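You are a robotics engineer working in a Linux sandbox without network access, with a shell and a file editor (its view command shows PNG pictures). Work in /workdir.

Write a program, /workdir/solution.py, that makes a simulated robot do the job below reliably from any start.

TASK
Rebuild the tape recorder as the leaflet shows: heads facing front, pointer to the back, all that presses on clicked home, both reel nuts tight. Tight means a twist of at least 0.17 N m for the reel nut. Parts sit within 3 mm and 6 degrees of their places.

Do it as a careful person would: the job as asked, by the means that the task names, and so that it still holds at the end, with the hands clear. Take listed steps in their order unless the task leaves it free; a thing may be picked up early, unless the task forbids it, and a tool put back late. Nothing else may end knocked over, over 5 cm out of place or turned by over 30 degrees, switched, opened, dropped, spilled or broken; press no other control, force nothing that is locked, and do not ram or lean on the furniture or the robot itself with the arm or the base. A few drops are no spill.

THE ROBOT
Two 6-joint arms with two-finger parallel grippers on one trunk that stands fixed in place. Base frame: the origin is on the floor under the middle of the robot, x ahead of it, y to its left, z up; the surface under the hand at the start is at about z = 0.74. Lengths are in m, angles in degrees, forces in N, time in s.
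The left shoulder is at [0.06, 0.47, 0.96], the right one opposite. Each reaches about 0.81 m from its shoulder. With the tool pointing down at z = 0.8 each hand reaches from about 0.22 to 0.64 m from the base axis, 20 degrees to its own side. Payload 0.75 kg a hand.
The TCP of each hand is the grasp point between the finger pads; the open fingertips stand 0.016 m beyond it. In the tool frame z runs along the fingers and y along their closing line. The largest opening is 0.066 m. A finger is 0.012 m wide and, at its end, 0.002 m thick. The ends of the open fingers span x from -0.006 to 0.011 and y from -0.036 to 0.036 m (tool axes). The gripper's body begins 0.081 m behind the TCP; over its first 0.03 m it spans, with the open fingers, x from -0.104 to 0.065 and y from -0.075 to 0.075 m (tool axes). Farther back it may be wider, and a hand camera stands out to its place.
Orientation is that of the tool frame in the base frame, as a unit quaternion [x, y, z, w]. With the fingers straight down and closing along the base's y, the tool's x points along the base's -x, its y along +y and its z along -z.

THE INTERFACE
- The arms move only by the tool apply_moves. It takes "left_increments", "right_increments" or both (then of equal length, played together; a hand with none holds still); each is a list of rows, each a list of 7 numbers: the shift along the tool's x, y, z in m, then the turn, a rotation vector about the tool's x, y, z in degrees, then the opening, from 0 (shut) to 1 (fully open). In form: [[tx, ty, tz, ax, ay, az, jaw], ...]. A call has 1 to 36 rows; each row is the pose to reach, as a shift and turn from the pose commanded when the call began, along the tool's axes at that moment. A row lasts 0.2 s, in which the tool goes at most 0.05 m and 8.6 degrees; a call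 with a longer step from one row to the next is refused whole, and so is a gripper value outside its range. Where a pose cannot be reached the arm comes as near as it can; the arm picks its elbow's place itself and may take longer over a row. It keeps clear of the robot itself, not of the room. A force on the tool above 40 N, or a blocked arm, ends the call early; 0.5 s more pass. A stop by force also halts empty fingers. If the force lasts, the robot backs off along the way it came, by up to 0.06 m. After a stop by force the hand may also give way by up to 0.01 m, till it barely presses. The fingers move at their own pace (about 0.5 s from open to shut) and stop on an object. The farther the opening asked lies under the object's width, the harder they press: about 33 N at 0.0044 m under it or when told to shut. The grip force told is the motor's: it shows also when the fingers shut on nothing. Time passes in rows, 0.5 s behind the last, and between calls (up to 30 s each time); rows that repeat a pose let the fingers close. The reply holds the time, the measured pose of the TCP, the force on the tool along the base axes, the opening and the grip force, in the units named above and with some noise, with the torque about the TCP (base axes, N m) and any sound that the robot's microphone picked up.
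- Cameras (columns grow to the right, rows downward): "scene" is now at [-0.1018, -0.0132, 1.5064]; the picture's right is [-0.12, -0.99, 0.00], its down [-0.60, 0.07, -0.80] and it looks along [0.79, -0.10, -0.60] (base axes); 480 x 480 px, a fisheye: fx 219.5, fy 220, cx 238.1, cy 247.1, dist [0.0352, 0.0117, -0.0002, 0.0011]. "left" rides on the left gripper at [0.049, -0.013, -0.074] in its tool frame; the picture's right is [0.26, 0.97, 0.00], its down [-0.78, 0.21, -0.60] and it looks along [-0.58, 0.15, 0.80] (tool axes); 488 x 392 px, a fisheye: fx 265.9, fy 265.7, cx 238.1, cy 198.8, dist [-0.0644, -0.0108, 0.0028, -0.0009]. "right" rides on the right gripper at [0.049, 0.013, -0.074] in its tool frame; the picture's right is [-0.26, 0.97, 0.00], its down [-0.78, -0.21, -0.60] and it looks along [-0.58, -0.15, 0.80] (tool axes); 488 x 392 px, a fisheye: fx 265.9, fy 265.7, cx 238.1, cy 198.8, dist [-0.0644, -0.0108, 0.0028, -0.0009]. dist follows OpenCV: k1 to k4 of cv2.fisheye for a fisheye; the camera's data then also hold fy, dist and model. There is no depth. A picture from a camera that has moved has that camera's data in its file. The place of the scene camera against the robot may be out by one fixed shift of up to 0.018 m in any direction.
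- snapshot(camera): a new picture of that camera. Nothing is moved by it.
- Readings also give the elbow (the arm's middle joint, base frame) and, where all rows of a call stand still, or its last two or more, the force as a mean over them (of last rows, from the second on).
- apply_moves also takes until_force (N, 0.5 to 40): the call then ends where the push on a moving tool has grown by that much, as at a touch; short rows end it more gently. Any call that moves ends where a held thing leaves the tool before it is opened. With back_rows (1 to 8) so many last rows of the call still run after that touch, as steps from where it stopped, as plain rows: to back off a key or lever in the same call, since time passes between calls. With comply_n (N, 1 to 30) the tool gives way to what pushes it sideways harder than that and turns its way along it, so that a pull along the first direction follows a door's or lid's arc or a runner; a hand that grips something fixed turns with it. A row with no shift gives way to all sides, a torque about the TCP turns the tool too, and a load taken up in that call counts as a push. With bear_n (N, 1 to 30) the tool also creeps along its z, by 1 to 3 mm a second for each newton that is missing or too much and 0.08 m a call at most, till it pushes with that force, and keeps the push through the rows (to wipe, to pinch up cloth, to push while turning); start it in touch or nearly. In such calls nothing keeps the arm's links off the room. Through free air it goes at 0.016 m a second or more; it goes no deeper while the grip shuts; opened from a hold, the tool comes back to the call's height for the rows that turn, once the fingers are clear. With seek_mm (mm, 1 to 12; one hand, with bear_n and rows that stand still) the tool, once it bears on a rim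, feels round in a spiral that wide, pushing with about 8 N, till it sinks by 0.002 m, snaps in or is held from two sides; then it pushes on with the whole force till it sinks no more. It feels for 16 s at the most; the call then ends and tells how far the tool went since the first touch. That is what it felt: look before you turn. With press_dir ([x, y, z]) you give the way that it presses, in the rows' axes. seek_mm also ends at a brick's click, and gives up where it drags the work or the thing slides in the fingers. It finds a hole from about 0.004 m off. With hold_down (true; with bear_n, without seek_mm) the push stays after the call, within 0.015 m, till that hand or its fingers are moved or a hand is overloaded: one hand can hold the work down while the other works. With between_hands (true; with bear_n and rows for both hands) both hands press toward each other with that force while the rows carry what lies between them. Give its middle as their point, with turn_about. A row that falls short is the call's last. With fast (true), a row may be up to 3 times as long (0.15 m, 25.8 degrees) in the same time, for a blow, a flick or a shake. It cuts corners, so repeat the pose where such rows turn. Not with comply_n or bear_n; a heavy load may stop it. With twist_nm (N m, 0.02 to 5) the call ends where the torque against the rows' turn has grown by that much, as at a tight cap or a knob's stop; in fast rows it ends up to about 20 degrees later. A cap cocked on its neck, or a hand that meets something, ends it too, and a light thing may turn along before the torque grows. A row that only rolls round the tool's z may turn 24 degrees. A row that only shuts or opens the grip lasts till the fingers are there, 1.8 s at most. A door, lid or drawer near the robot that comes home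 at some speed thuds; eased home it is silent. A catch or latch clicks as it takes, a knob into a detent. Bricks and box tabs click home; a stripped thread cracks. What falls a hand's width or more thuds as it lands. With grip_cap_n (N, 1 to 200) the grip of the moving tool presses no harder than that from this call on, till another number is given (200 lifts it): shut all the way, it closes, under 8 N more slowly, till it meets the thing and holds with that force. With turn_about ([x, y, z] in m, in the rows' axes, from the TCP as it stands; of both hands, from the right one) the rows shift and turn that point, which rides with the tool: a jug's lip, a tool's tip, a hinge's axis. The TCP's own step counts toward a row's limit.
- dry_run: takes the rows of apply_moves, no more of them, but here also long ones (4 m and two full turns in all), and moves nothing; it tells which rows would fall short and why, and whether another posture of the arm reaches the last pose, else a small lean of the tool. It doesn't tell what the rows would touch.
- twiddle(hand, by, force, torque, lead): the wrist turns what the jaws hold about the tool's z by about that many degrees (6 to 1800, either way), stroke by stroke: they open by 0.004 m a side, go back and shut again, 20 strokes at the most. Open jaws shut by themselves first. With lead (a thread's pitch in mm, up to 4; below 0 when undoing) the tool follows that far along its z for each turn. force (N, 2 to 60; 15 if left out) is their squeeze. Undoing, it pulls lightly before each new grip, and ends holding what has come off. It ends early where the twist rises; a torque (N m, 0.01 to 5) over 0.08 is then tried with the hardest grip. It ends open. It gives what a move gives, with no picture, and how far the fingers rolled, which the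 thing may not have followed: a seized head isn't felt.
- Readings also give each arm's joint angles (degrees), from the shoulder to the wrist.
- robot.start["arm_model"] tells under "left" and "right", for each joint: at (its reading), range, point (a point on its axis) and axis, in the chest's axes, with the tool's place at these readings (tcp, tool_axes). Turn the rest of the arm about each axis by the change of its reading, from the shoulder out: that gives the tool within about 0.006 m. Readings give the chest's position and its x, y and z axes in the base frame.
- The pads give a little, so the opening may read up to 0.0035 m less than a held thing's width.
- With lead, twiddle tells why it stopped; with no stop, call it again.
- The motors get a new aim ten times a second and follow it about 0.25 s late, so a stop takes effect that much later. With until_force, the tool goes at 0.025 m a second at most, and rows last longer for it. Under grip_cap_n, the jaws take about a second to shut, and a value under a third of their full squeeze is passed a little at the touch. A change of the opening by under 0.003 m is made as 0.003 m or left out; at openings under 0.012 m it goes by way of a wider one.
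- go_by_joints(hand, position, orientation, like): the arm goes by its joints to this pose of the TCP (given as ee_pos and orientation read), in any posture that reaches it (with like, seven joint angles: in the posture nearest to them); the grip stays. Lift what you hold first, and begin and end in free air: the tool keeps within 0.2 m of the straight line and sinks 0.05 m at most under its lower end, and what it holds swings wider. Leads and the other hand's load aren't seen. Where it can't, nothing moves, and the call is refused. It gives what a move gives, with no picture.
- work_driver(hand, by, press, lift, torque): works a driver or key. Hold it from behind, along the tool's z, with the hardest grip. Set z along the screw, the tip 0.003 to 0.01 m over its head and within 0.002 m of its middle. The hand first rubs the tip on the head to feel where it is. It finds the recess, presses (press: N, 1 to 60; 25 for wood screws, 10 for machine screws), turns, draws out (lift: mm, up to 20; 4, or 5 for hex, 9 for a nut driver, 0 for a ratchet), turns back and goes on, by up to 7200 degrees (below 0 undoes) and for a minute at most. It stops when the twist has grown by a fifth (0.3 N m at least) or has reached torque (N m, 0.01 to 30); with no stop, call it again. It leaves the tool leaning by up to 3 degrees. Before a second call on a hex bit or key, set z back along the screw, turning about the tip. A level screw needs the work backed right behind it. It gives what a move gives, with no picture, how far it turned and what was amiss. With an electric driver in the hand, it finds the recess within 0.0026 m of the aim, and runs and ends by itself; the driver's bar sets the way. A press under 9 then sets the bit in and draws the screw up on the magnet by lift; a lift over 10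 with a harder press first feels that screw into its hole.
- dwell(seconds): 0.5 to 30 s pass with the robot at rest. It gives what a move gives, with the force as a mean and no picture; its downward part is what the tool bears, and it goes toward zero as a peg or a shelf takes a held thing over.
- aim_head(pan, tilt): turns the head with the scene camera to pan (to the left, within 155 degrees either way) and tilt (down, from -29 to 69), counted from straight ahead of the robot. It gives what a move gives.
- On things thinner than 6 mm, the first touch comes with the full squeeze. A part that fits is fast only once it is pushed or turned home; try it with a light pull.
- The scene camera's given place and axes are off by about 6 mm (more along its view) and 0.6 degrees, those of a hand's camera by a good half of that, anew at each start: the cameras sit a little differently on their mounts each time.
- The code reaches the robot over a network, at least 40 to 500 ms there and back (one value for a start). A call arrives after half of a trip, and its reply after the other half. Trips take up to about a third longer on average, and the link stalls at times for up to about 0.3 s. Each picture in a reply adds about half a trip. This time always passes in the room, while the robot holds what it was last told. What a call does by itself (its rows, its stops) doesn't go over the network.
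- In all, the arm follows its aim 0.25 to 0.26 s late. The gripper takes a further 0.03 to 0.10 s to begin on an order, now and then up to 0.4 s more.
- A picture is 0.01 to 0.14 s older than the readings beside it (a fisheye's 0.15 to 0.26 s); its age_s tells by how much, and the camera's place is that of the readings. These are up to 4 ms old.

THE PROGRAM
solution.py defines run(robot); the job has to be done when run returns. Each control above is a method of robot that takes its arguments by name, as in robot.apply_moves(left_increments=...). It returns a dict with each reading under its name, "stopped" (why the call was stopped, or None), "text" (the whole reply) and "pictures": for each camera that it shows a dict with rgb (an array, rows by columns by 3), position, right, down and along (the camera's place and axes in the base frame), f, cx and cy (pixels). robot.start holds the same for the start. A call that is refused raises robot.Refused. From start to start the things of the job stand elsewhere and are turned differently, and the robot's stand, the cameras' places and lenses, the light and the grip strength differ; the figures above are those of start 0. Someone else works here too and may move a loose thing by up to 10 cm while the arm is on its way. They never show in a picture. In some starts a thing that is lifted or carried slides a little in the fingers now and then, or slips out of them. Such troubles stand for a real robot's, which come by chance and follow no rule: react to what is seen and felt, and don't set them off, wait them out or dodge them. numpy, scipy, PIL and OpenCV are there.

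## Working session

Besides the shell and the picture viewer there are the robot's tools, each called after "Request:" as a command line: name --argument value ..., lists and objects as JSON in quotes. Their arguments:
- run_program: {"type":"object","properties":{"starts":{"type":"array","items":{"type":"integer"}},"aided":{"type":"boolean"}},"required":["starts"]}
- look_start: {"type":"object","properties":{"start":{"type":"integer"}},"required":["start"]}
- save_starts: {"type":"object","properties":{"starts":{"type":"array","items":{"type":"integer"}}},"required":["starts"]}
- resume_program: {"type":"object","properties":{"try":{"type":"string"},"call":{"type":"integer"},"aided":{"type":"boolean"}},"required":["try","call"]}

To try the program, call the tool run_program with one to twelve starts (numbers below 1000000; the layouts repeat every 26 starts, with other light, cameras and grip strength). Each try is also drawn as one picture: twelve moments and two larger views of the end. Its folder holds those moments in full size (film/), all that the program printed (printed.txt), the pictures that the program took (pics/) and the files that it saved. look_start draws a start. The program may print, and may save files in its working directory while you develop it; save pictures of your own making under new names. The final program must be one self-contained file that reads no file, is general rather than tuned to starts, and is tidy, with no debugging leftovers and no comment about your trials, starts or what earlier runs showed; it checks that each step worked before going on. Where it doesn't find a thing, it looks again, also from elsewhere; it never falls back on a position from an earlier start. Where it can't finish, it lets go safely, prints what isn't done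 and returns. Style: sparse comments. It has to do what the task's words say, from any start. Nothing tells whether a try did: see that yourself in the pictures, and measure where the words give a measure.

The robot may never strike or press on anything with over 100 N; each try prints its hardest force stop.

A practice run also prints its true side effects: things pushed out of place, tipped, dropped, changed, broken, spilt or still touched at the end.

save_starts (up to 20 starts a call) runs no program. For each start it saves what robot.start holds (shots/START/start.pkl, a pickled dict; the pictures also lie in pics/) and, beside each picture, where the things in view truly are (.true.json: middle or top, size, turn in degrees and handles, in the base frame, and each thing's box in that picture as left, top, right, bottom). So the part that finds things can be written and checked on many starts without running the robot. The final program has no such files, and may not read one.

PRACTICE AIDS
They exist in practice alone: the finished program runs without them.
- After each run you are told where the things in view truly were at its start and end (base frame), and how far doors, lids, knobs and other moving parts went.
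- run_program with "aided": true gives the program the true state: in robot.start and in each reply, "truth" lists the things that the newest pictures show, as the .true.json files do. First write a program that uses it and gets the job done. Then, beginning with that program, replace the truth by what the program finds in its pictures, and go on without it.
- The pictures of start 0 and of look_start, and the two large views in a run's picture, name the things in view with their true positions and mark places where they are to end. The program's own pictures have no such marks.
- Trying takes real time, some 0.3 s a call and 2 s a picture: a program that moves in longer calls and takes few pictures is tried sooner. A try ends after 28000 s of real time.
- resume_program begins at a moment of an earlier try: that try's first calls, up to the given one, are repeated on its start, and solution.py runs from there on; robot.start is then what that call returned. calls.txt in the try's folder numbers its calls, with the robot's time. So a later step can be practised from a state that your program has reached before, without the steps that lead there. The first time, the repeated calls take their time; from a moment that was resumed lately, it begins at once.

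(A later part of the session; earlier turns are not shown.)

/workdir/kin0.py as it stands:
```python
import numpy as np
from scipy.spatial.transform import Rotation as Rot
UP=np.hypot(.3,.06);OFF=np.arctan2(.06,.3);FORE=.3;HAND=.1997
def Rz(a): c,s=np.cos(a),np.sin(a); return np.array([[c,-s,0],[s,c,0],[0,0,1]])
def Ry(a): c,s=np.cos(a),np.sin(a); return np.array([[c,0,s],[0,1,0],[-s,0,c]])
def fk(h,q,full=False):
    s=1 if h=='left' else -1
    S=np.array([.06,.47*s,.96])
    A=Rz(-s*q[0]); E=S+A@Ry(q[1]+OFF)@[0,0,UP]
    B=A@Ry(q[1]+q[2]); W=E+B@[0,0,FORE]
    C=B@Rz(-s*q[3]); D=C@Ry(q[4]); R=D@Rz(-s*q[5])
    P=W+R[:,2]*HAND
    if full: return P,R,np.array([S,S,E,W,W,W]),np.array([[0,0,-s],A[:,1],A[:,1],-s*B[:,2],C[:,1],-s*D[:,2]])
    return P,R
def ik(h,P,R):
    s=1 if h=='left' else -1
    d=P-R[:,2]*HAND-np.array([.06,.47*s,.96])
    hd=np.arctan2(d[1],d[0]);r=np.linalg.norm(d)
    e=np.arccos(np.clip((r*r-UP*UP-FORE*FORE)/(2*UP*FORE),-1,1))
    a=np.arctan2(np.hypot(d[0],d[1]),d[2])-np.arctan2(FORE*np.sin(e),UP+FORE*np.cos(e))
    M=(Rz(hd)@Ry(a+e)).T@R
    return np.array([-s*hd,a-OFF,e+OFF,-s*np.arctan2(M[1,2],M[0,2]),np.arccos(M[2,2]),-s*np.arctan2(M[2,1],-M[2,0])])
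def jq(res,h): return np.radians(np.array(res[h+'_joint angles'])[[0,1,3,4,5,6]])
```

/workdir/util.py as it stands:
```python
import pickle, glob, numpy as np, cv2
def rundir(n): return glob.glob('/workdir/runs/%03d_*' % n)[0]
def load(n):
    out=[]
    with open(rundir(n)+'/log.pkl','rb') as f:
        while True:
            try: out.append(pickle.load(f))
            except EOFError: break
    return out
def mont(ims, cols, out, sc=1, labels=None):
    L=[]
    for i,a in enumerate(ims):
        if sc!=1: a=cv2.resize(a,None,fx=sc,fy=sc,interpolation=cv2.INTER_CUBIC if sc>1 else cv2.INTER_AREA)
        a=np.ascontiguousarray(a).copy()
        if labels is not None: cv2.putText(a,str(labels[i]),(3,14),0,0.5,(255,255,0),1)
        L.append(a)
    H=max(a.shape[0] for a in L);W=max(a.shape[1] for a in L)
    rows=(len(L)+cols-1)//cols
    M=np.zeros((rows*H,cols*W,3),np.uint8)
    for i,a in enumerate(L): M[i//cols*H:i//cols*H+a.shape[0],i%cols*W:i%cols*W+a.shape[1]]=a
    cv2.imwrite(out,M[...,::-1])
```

View /workdir/v/a.png

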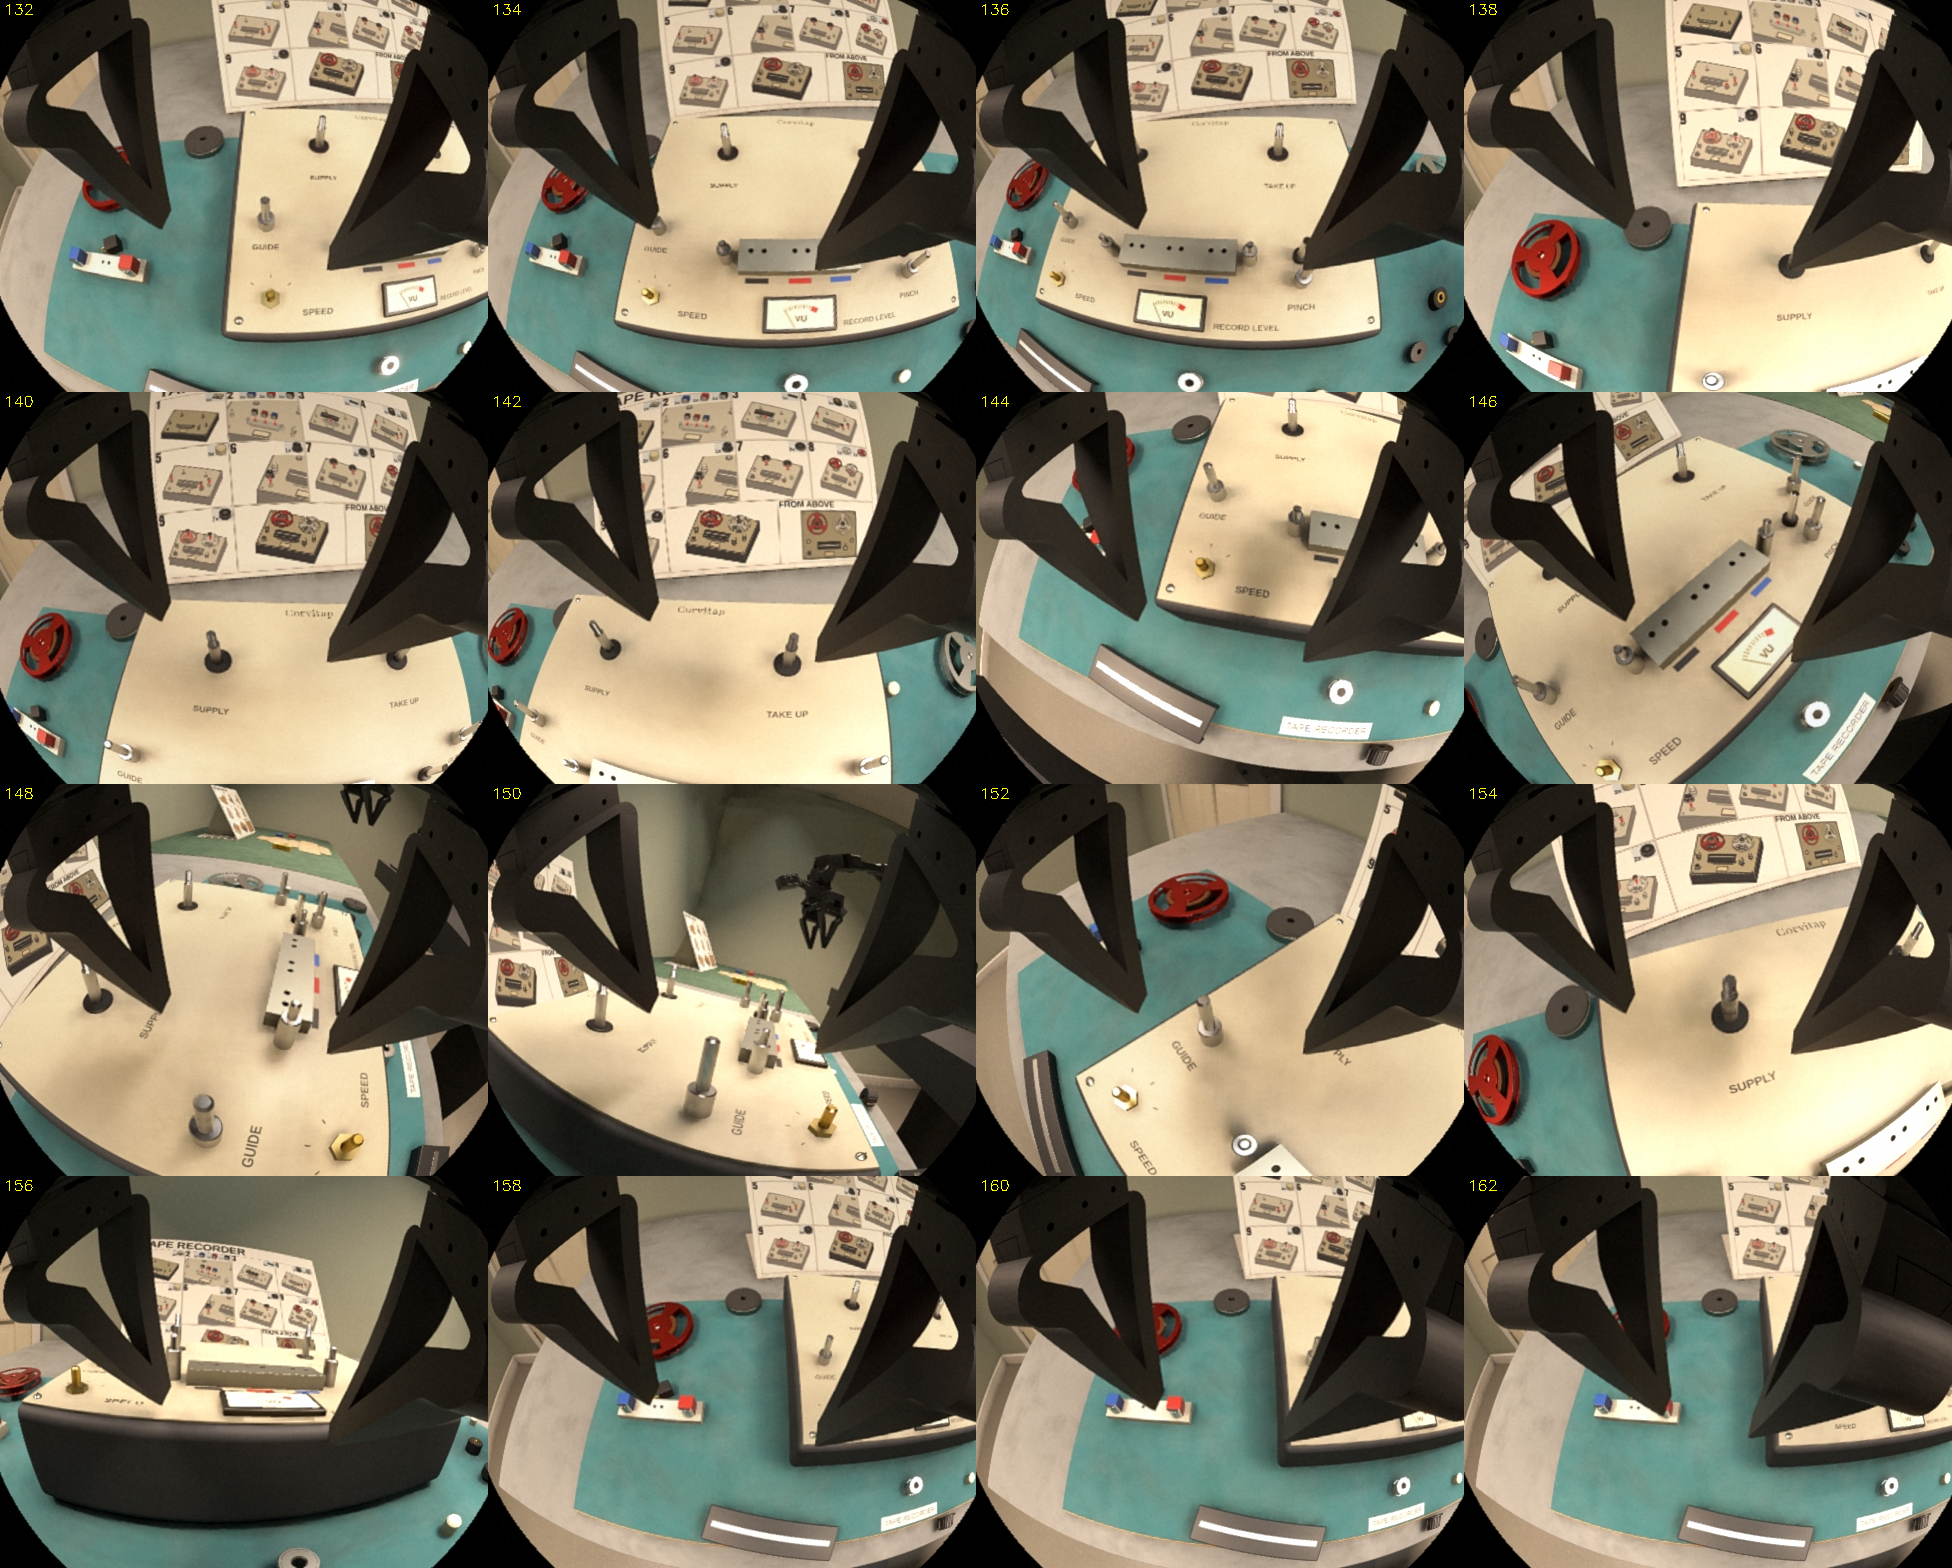

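View /workdir/v/b.png

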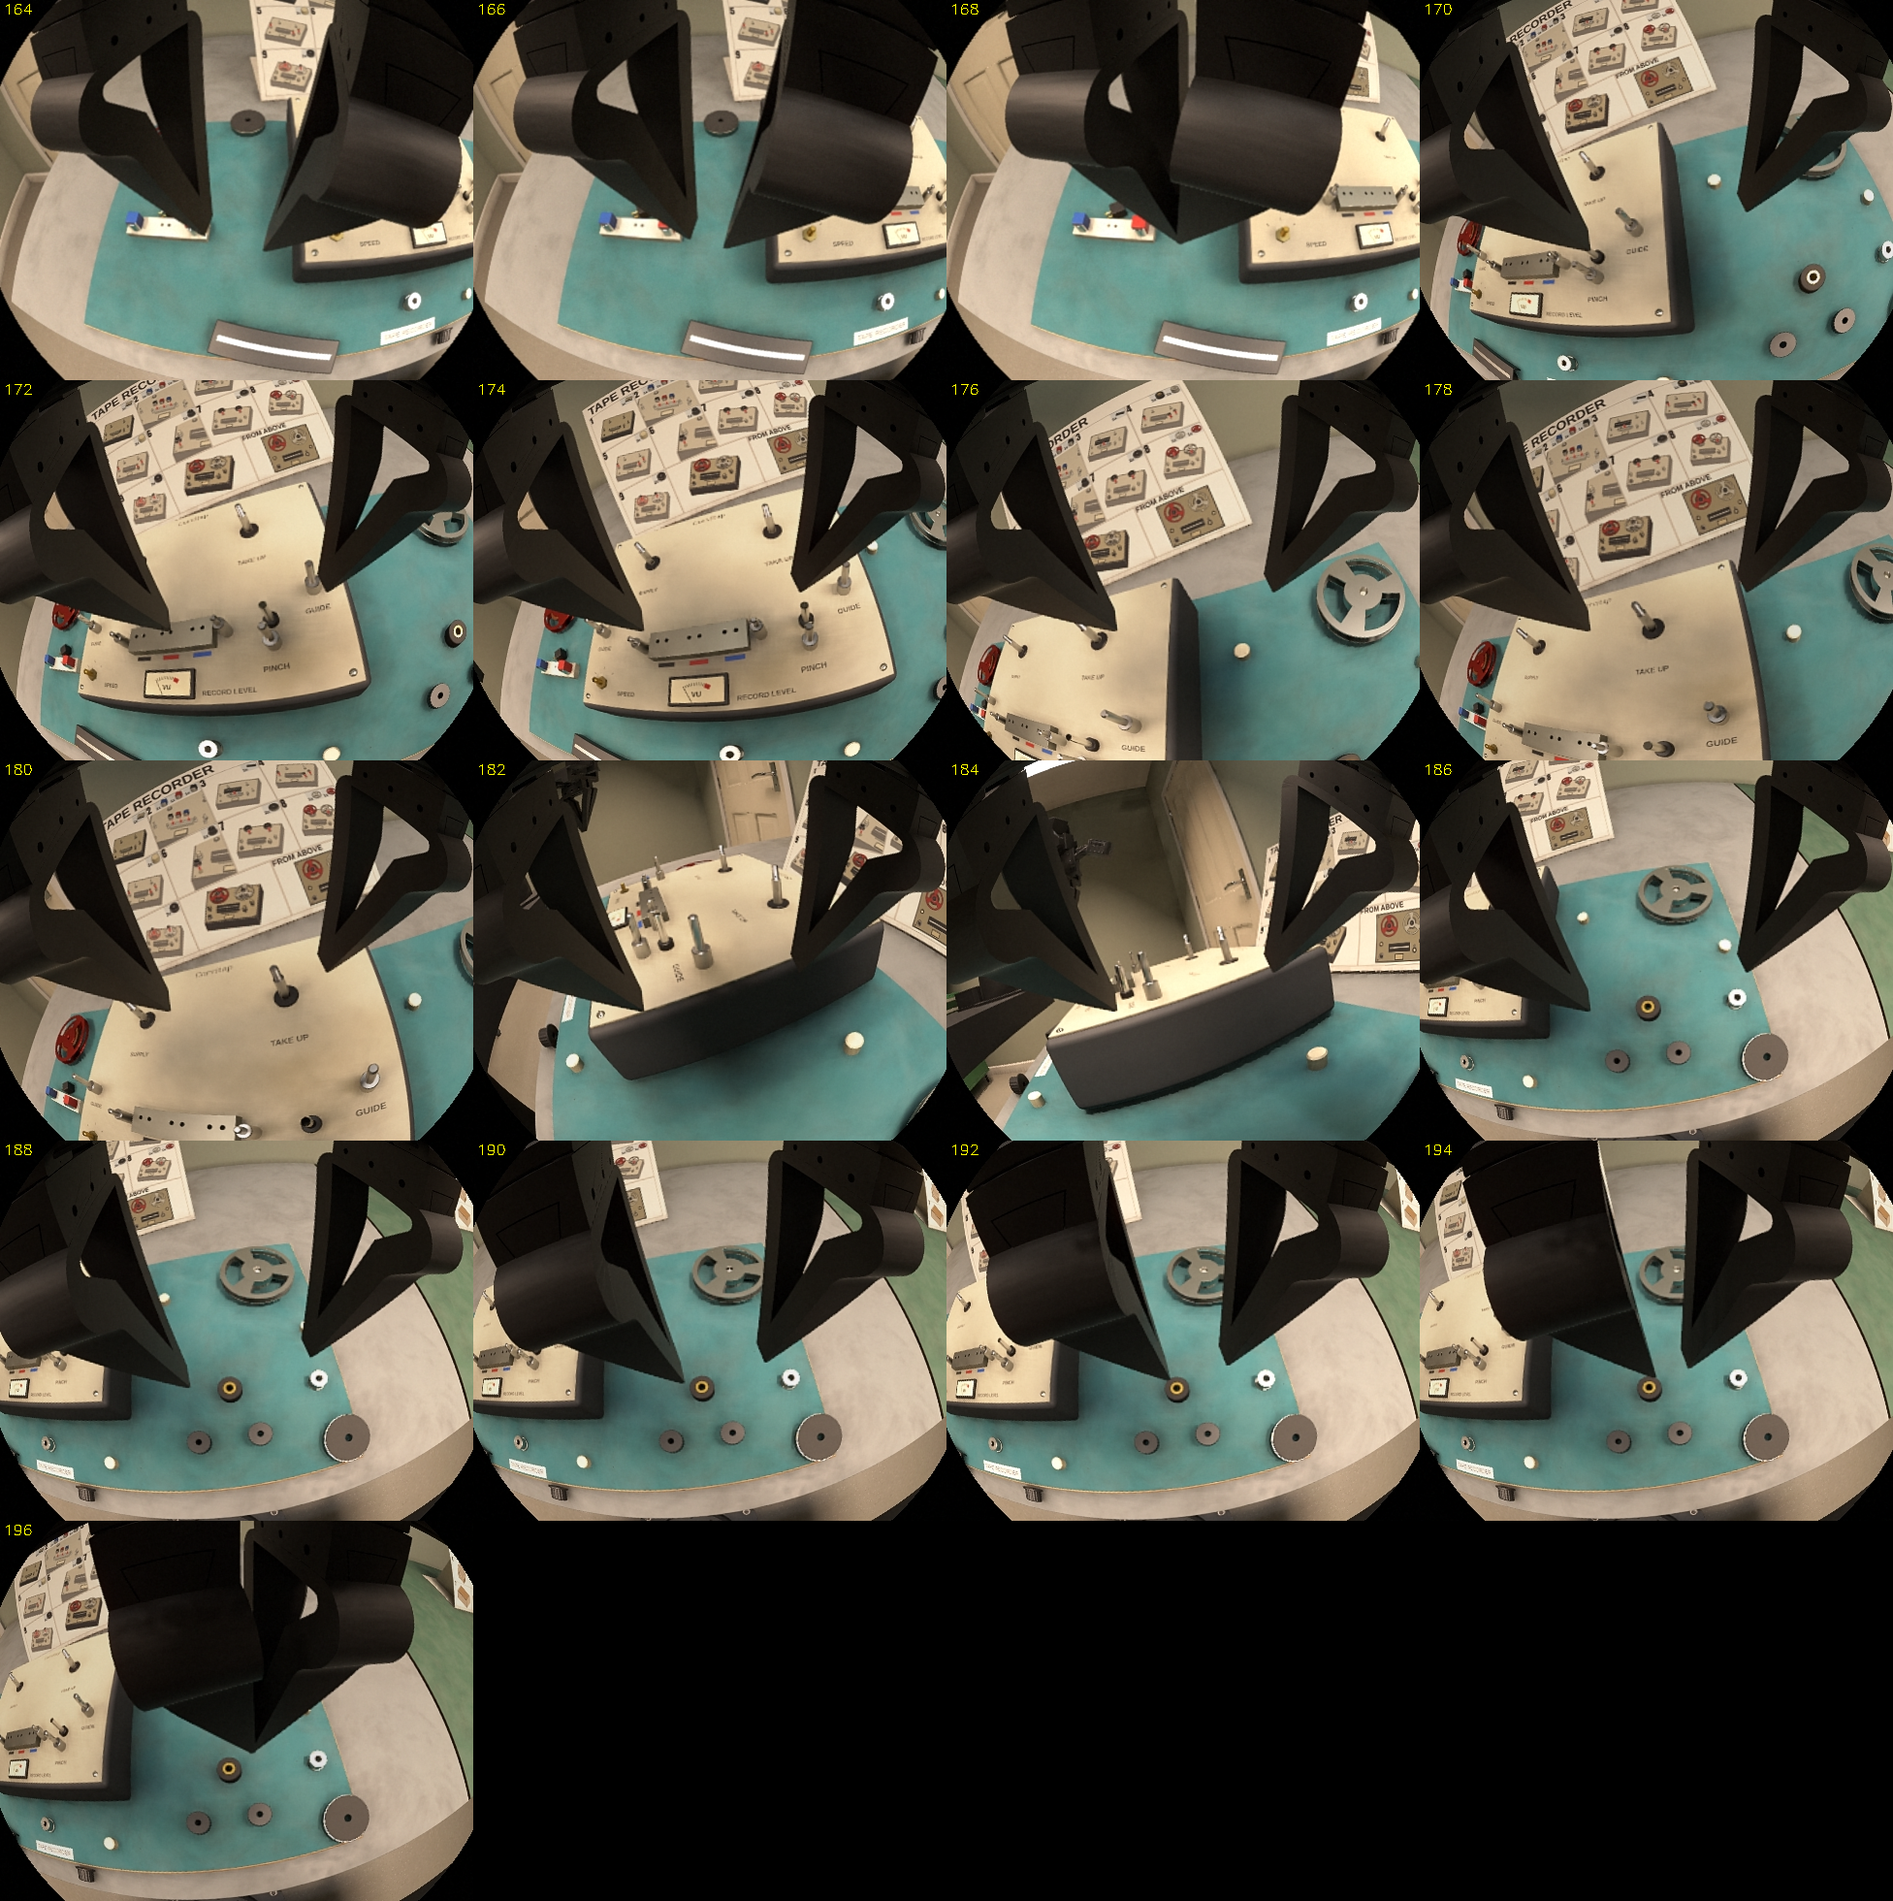

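```bash
cd /workdir
cat > src/geom.py <<'E'
import time

import cv2
import numpy as np
from scipy import ndimage
from scipy.spatial.transform import Rotation

MM = 1e-3
DEG = np.pi / 180
X, Y, Z = np.eye(3)


# ---------------------------------------------------------------- poses

def unit(v):
    return v / np.maximum(np.linalg.norm(v, axis=-1, keepdims=True), 1e-12)


def wrap(a):
    return (a + np.pi) % (2 * np.pi) - np.pi


def turn(v):
    return cv2.Rodrigues(np.asarray(v, float))[0]


def turn_vector(R):
    return Rotation.from_matrix(R).as_rotvec()


def pose(p=(0, 0, 0), R=None):
    T = np.eye(4)
    T[:3, 3] = p
    if R is not None:
        T[:3, :3] = R
    return T


def inv(T):
    return pose(-T[:3, :3].T @ T[:3, 3], T[:3, :3].T)


def apply(T, p):
    return np.asarray(p) @ T[:3, :3].T + T[:3, 3]


def shifted(T, d):
    return pose(T[:3, 3] + d, T[:3, :3])


def nudged(T, d):
    """T shifted by d[:3] and turned about its own origin by d[3:], both in the outer axes."""
    return pose(T[:3, 3] + d[:3], turn(d[3:]) @ T[:3, :3])


def gap(A, B):
    """The nudge that takes A to B."""
    return np.r_[B[:3, 3] - A[:3, 3], turn_vector(B[:3, :3] @ A[:3, :3].T)]


def angle(a, b):
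    return np.arccos(np.clip(unit(a) @ unit(b), -1, 1))
E
cat > cam0.py <<'E'
exec(open('/workdir/src/geom.py').read())
class Cam:
    def __init__(s,p):
        s.f=np.array([p['f'],p['fy']]);s.c=np.array([p['cx'],p['cy']]);s.k=np.array(p['dist']);s.rgb=p['rgb']
        R=np.c_[p['right'],p['down'],p['along']];u,_,vt=np.linalg.svd(R)
        s.T0=pose(p['position'],u@vt);s.T=s.T0.copy()
    def proj(s,P,T=None):
        T=s.T if T is None else T
        p=(P-T[:3,3])@T[:3,:3];r=np.hypot(p[...,0],p[...,1])+1e-12;t=np.arctan2(r,p[...,2]);t2=t*t
        d=t*(1+t2*(s.k[0]+t2*(s.k[1]+t2*(s.k[2]+t2*s.k[3]))))
        return p[...,:2]*(d/r)[...,None]*s.f+s.c
    def ray(s,uv):
        m=(np.asarray(uv,float)-s.c)/s.f;d=np.linalg.norm(m,axis=-1)+1e-12
        tt=np.linspace(0,1.4,1000);t2=tt*tt
        t=np.interp(d,tt*(1+t2*(s.k[0]+t2*(s.k[1]+t2*(s.k[2]+t2*s.k[3])))),tt)
        return np.concatenate([m*(np.sin(t)/d)[...,None],np.cos(t)[...,None]],-1)@s.T[:3,:3].T
    def ortho(s,o,a,b,n,m,res):
        # picture of the plane o + col*res*a + row*res*b
        g=np.asarray(o)+np.arange(n)[None,:,None]*res*np.asarray(a)+np.arange(m)[:,None,None]*res*np.asarray(b)
        uv=s.proj(g).astype(np.float32)
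        return cv2.remap(s.rgb,uv[...,0],uv[...,1],cv2.INTER_CUBIC)
E
cat > a1.py <<'E'
from util import *
from cam0 import *
L=load(4)
C={n:Cam(list(res['pictures'].values())[0]) for n,name,kw,res in L if name=='snapshot'}
# rectified on z=.803 by the readings; 0.5 mm/px
ims=[C[n].ortho([.477+.15,.125+.18,.803],-Y,-X,720,600,.0005) for n in (134,136,172,174)]
mont(ims,2,'v/a.png')
E
python3 a1.py
```

```text
(no output)
```

View /workdir/v/a.png

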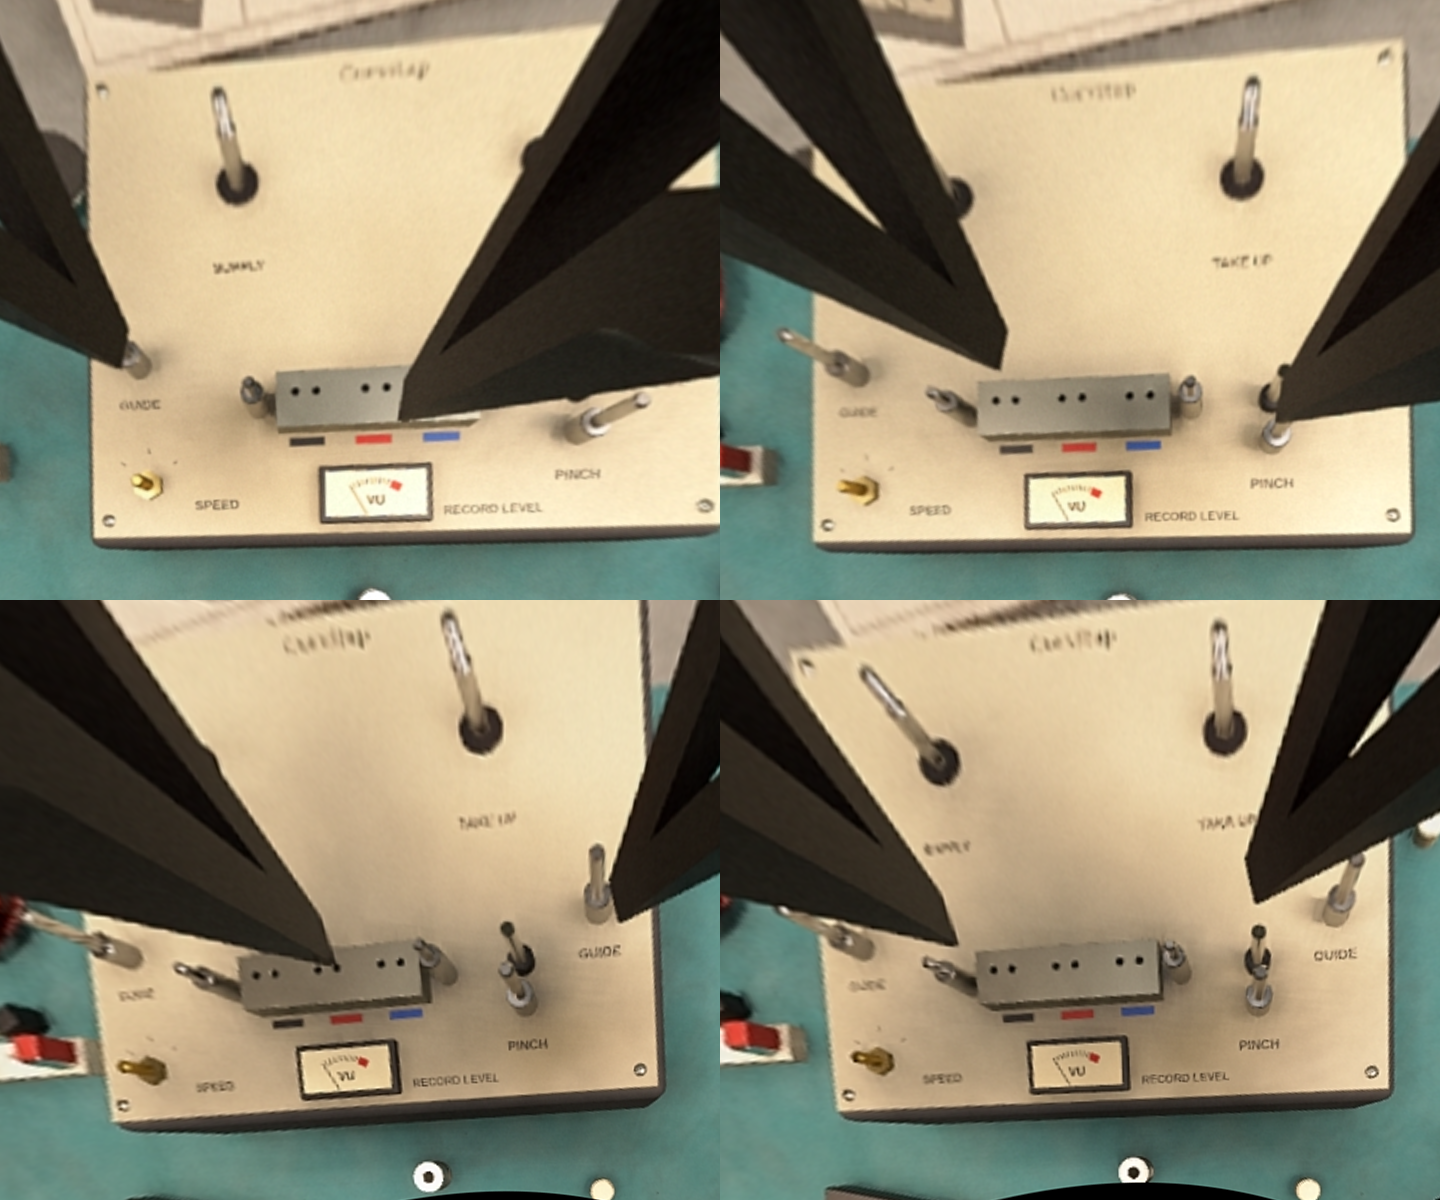

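```bash
cd /workdir; cat > a1.py <<'E'
from util import *
from cam0 import *
from scipy.optimize import least_squares
np.set_printoptions(precision=1,suppress=True,linewidth=200)
L=load(4)
C={n:Cam(list(res['pictures'].values())[0]) for n,name,kw,res in L if name=='snapshot'}
O={134:((0,0),dict(BL=(101,90),FL=(109,521),FR=(705,506),sL=(237,183),tL=(217,92),h1=(295,391),h2=(316,390),h3=(365,388),h4=(387,387),l1=(307,441),l2=(374,439),l3=(441,436),kn=(148,487),SUP=(238,267),SPE=(217,505),PIN=(577,474),GL=(140,405),vr=(396,485),b1=(276,373),b2=(276,424),pt=(643,400),c1t=(249,383),gL=(138,364),pb=(578,430),v1=(319,464),v2=(431,520),pc=(93,539),pc2=(87,72))),
136:((720,0),dict(BR=(1385,58),FL=(827,525),FR=(1393,515),sR=(1242,179),tR=(1253,81),h1=(996,400),h2=(1016,400),h3=(1062,398),h4=(1082,397),h5=(1130,396),h6=(1150,395),l1=(1016,449),l2=(1079,447),l3=(1143,445),TAK=(1242,262),SPE=(930,510),PIN=(1271,483),GL=(858,412),vr=(1096,492),kn=(865,491),b1=(977,382),b2=(977,434),b3=(1170,427),b4=(1170,374),gLt=(785,335),gL=(856,374),c1t=(935,393),c2t=(1190,381),c2=(1190,406),cp=(1272,398),pb=(1273,440),v1=(1024,473),v2=(1132,527),pc=(813,543),pc3=(1410,535),pc4=(1404,39),knt=(843,487))),
172:((0,600),dict(FL=(123,1106),FR=(640,1069),sR=(481,731),tR=(448,617),h1=(256,975),h2=(273,973),h3=(318,970),h4=(336,968),h5=(381,964),h6=(401,962),l1=(287,1023),l2=(346,1018),l3=(405,1013),TAK=(487,822),SPE=(215,1086),PIN=(527,1044),GR=(600,952),vr=(363,1062),kn=(151,1072),b1=(238,959),b2=(244,1006),b3=(423,992),gRt=(597,851),gR=(598,912),c1t=(180,969),c2t=(420,945),c2=(444,973),cp=(521,961),cpt=(507,928),pt=(505,968),pb=(522,1004),pc=(112,1122),pc3=(660,1086),knt=(124,1068))),
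174:((720,600),dict(BL=(806,666),FL=(849,1095),FR=(1371,1072),sL=(939,763),tL=(865,672),sR=(1224,732),tR=(1219,626),h1=(993,970),h2=(1011,968),h3=(1056,966),h4=(1075,964),h5=(1120,961),h6=(1139,960),l1=(1019,1018),l2=(1078,1015),l3=(1137,1011),SUP=(947,847),SPE=(942,1078),PIN=(1259,1044),GR=(1335,954),vr=(1093,1057),kn=(877,1062),b1=(976,954),b2=(979,1001),b3=(1160,990),b4=(1158,939),gR=(1336,914),gL=(861,947),c1t=(928,963),c2t=(1171,947),c2=(1178,973),cp=(1258,962),cpt=(1259,931),pt=(1260,971),pb=(1259,1005),pc=(838,1112),pc3=(1390,1089),pc2=(790,650),knt=(855,1059)))}
obs=[];names=[];init={}
for n,(o,d) in O.items():
    for k,p in d.items():
        P=np.array([.627-(p[1]-o[1])*.0005,.305-(p[0]-o[0])*.0005,.803])
        obs.append((n,k,C[n].proj(P)));init[k]=P-[.477,.125,.803]
names=list(init);V=list(O)
flat='BL FL FR BR sL sR l1 l2 l3 SUP SPE PIN GL GR TAK gL gR pb c2 cp pc pc2 pc3 pc4'.split()
def un(x): return {n:nudged(shifted(C[n].T0,[-.477,-.125,-.803]),x[i*6:i*6+6]) for i,n in enumerate(V)},dict(zip(names,x[24:].reshape(-1,3)))
def f(x):
    T,P=un(x)
    r=[C[n].proj(P[k],T[n])-uv for n,k,uv in obs]
    r+=[[P[k][2]*3000 for k in flat],x[:24]*np.tile([30,30,30,3,3,3],4),(P['BL']+P['FR']+P['BR']+P['FL'])[:2]*1e4,[(P['FL'][0]-P['FR'][0])*1e4]]
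    return np.concatenate(r)
s=least_squares(f,np.r_[np.zeros(24),np.concatenate([init[k] for k in names])],loss='soft_l1')
T,P=un(s.x);print(np.sqrt(np.mean(s.fun**2)))
print('; '.join('%s %s'%(k,P[k]*1000) for k in names))
for i in range(4): print(s.x[i*6:i*6+3]*1000,s.x[i*6+3:i*6+6]/DEG)
E
python3 a1.py
cat > a2.py <<'E'
from util import *
from cam0 import *
L=load(4)
C={n:Cam(list(res['pictures'].values())[0]) for n,name,kw,res in L if name=='snapshot'}
def crop(n,x,y,w,h,s=5): return cv2.resize(C[n].rgb[::-1,::-1][y:y+h,x:x+w],None,fx=s,fy=s,interpolation=cv2.INTER_CUBIC)
mont([crop(150,180,180,190,180),crop(156,50,125,300,120,3),crop(154,200,170,90,100,6),crop(182,140,90,200,140)],2,'v/a.png')
E
python3 a2.py
```

```text
0.285592076386849
BL [106.4 137.8  -0. ]; FL [-106.3  138.4    0. ]; FR [-106.3 -138.3    0. ]; sL [55.1 71.4  0. ]; tL [56.  71.7 36. ]; h1 [-50.5  44.8   9.8]; h2 [-50.7  35.2  10.4]; h3 [-50.5  13.4   9.5]; h4 [-50.7   3.7  10.1]; l1 [-70.5  40.   -0. ]; l2 [-70.6   8.4  -0. ]; l3 [-70.5 -22.7  -0. ]; kn [-90.1 117.5   1.7]; SUP [15.  71.4 -0. ]; SPE [-99.7  84.2   0. ]; PIN [-90.2 -83.5  -0. ]; GL [-49.7 121.6   0. ]; vr [-93.4  -0.6   3.9]; b1 [-42.   53.4   9.7]; b2 [-64.9  53.9   9.1]; pt [-70.3 -83.6  35.9]; c1t [-54.   62.7  27.4]; gL [-30.  122.3   0. ]; pb [-70.6 -83.9   0.1]; v1 [-82.8  34.6   3.5]; v2 [-109.8  -17.1    0.8]; pc [-115.   146.4   -0. ]; pc2 [115.2 144.9   0. ]; BR [ 106.1 -137.8   -0. ]; sR [ 54.9 -71.3  -0. ]; tR [ 56.6 -71.4  35.9]; h5 [-50.7 -18.3   9.8]; h6 [-49.9 -27.3   8.2]; TAK [ 14.9 -71.1  -0. ]; b3 [-64.2 -36.4   7.2]; b4 [-40.1 -36.6   6.9]; gLt [-28.  126.4  30.3]; c2t [-53.3 -46.   26.4]; c2 [-52.9 -44.8   0. ]; cp [-50.4 -83.9   0. ]; pc3 [-115.2 -147.1   -0. ]; pc4 [ 114.2 -146.5    0. ]; knt [-89.7 120.2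  10.6]; GR [ -49.5 -121.6   -0. ]; gRt [-127.2 -118.9  163.8]; gR [ -31.1 -121.9    0. ]; cpt [-50.6 -83.8  27.7]
[ 2.9  3.2 -8.5] [ 3.4  0.1 -1.1]
[ 3.2 -1.4 -8.7] [ 3.5 -0.2 -0.7]
[-6.5 -8.9 -0.1] [ 3.9  4.  -3.1]
[-3.8 -5.2  4.1] [ 3.8  4.2 -1.8]
```

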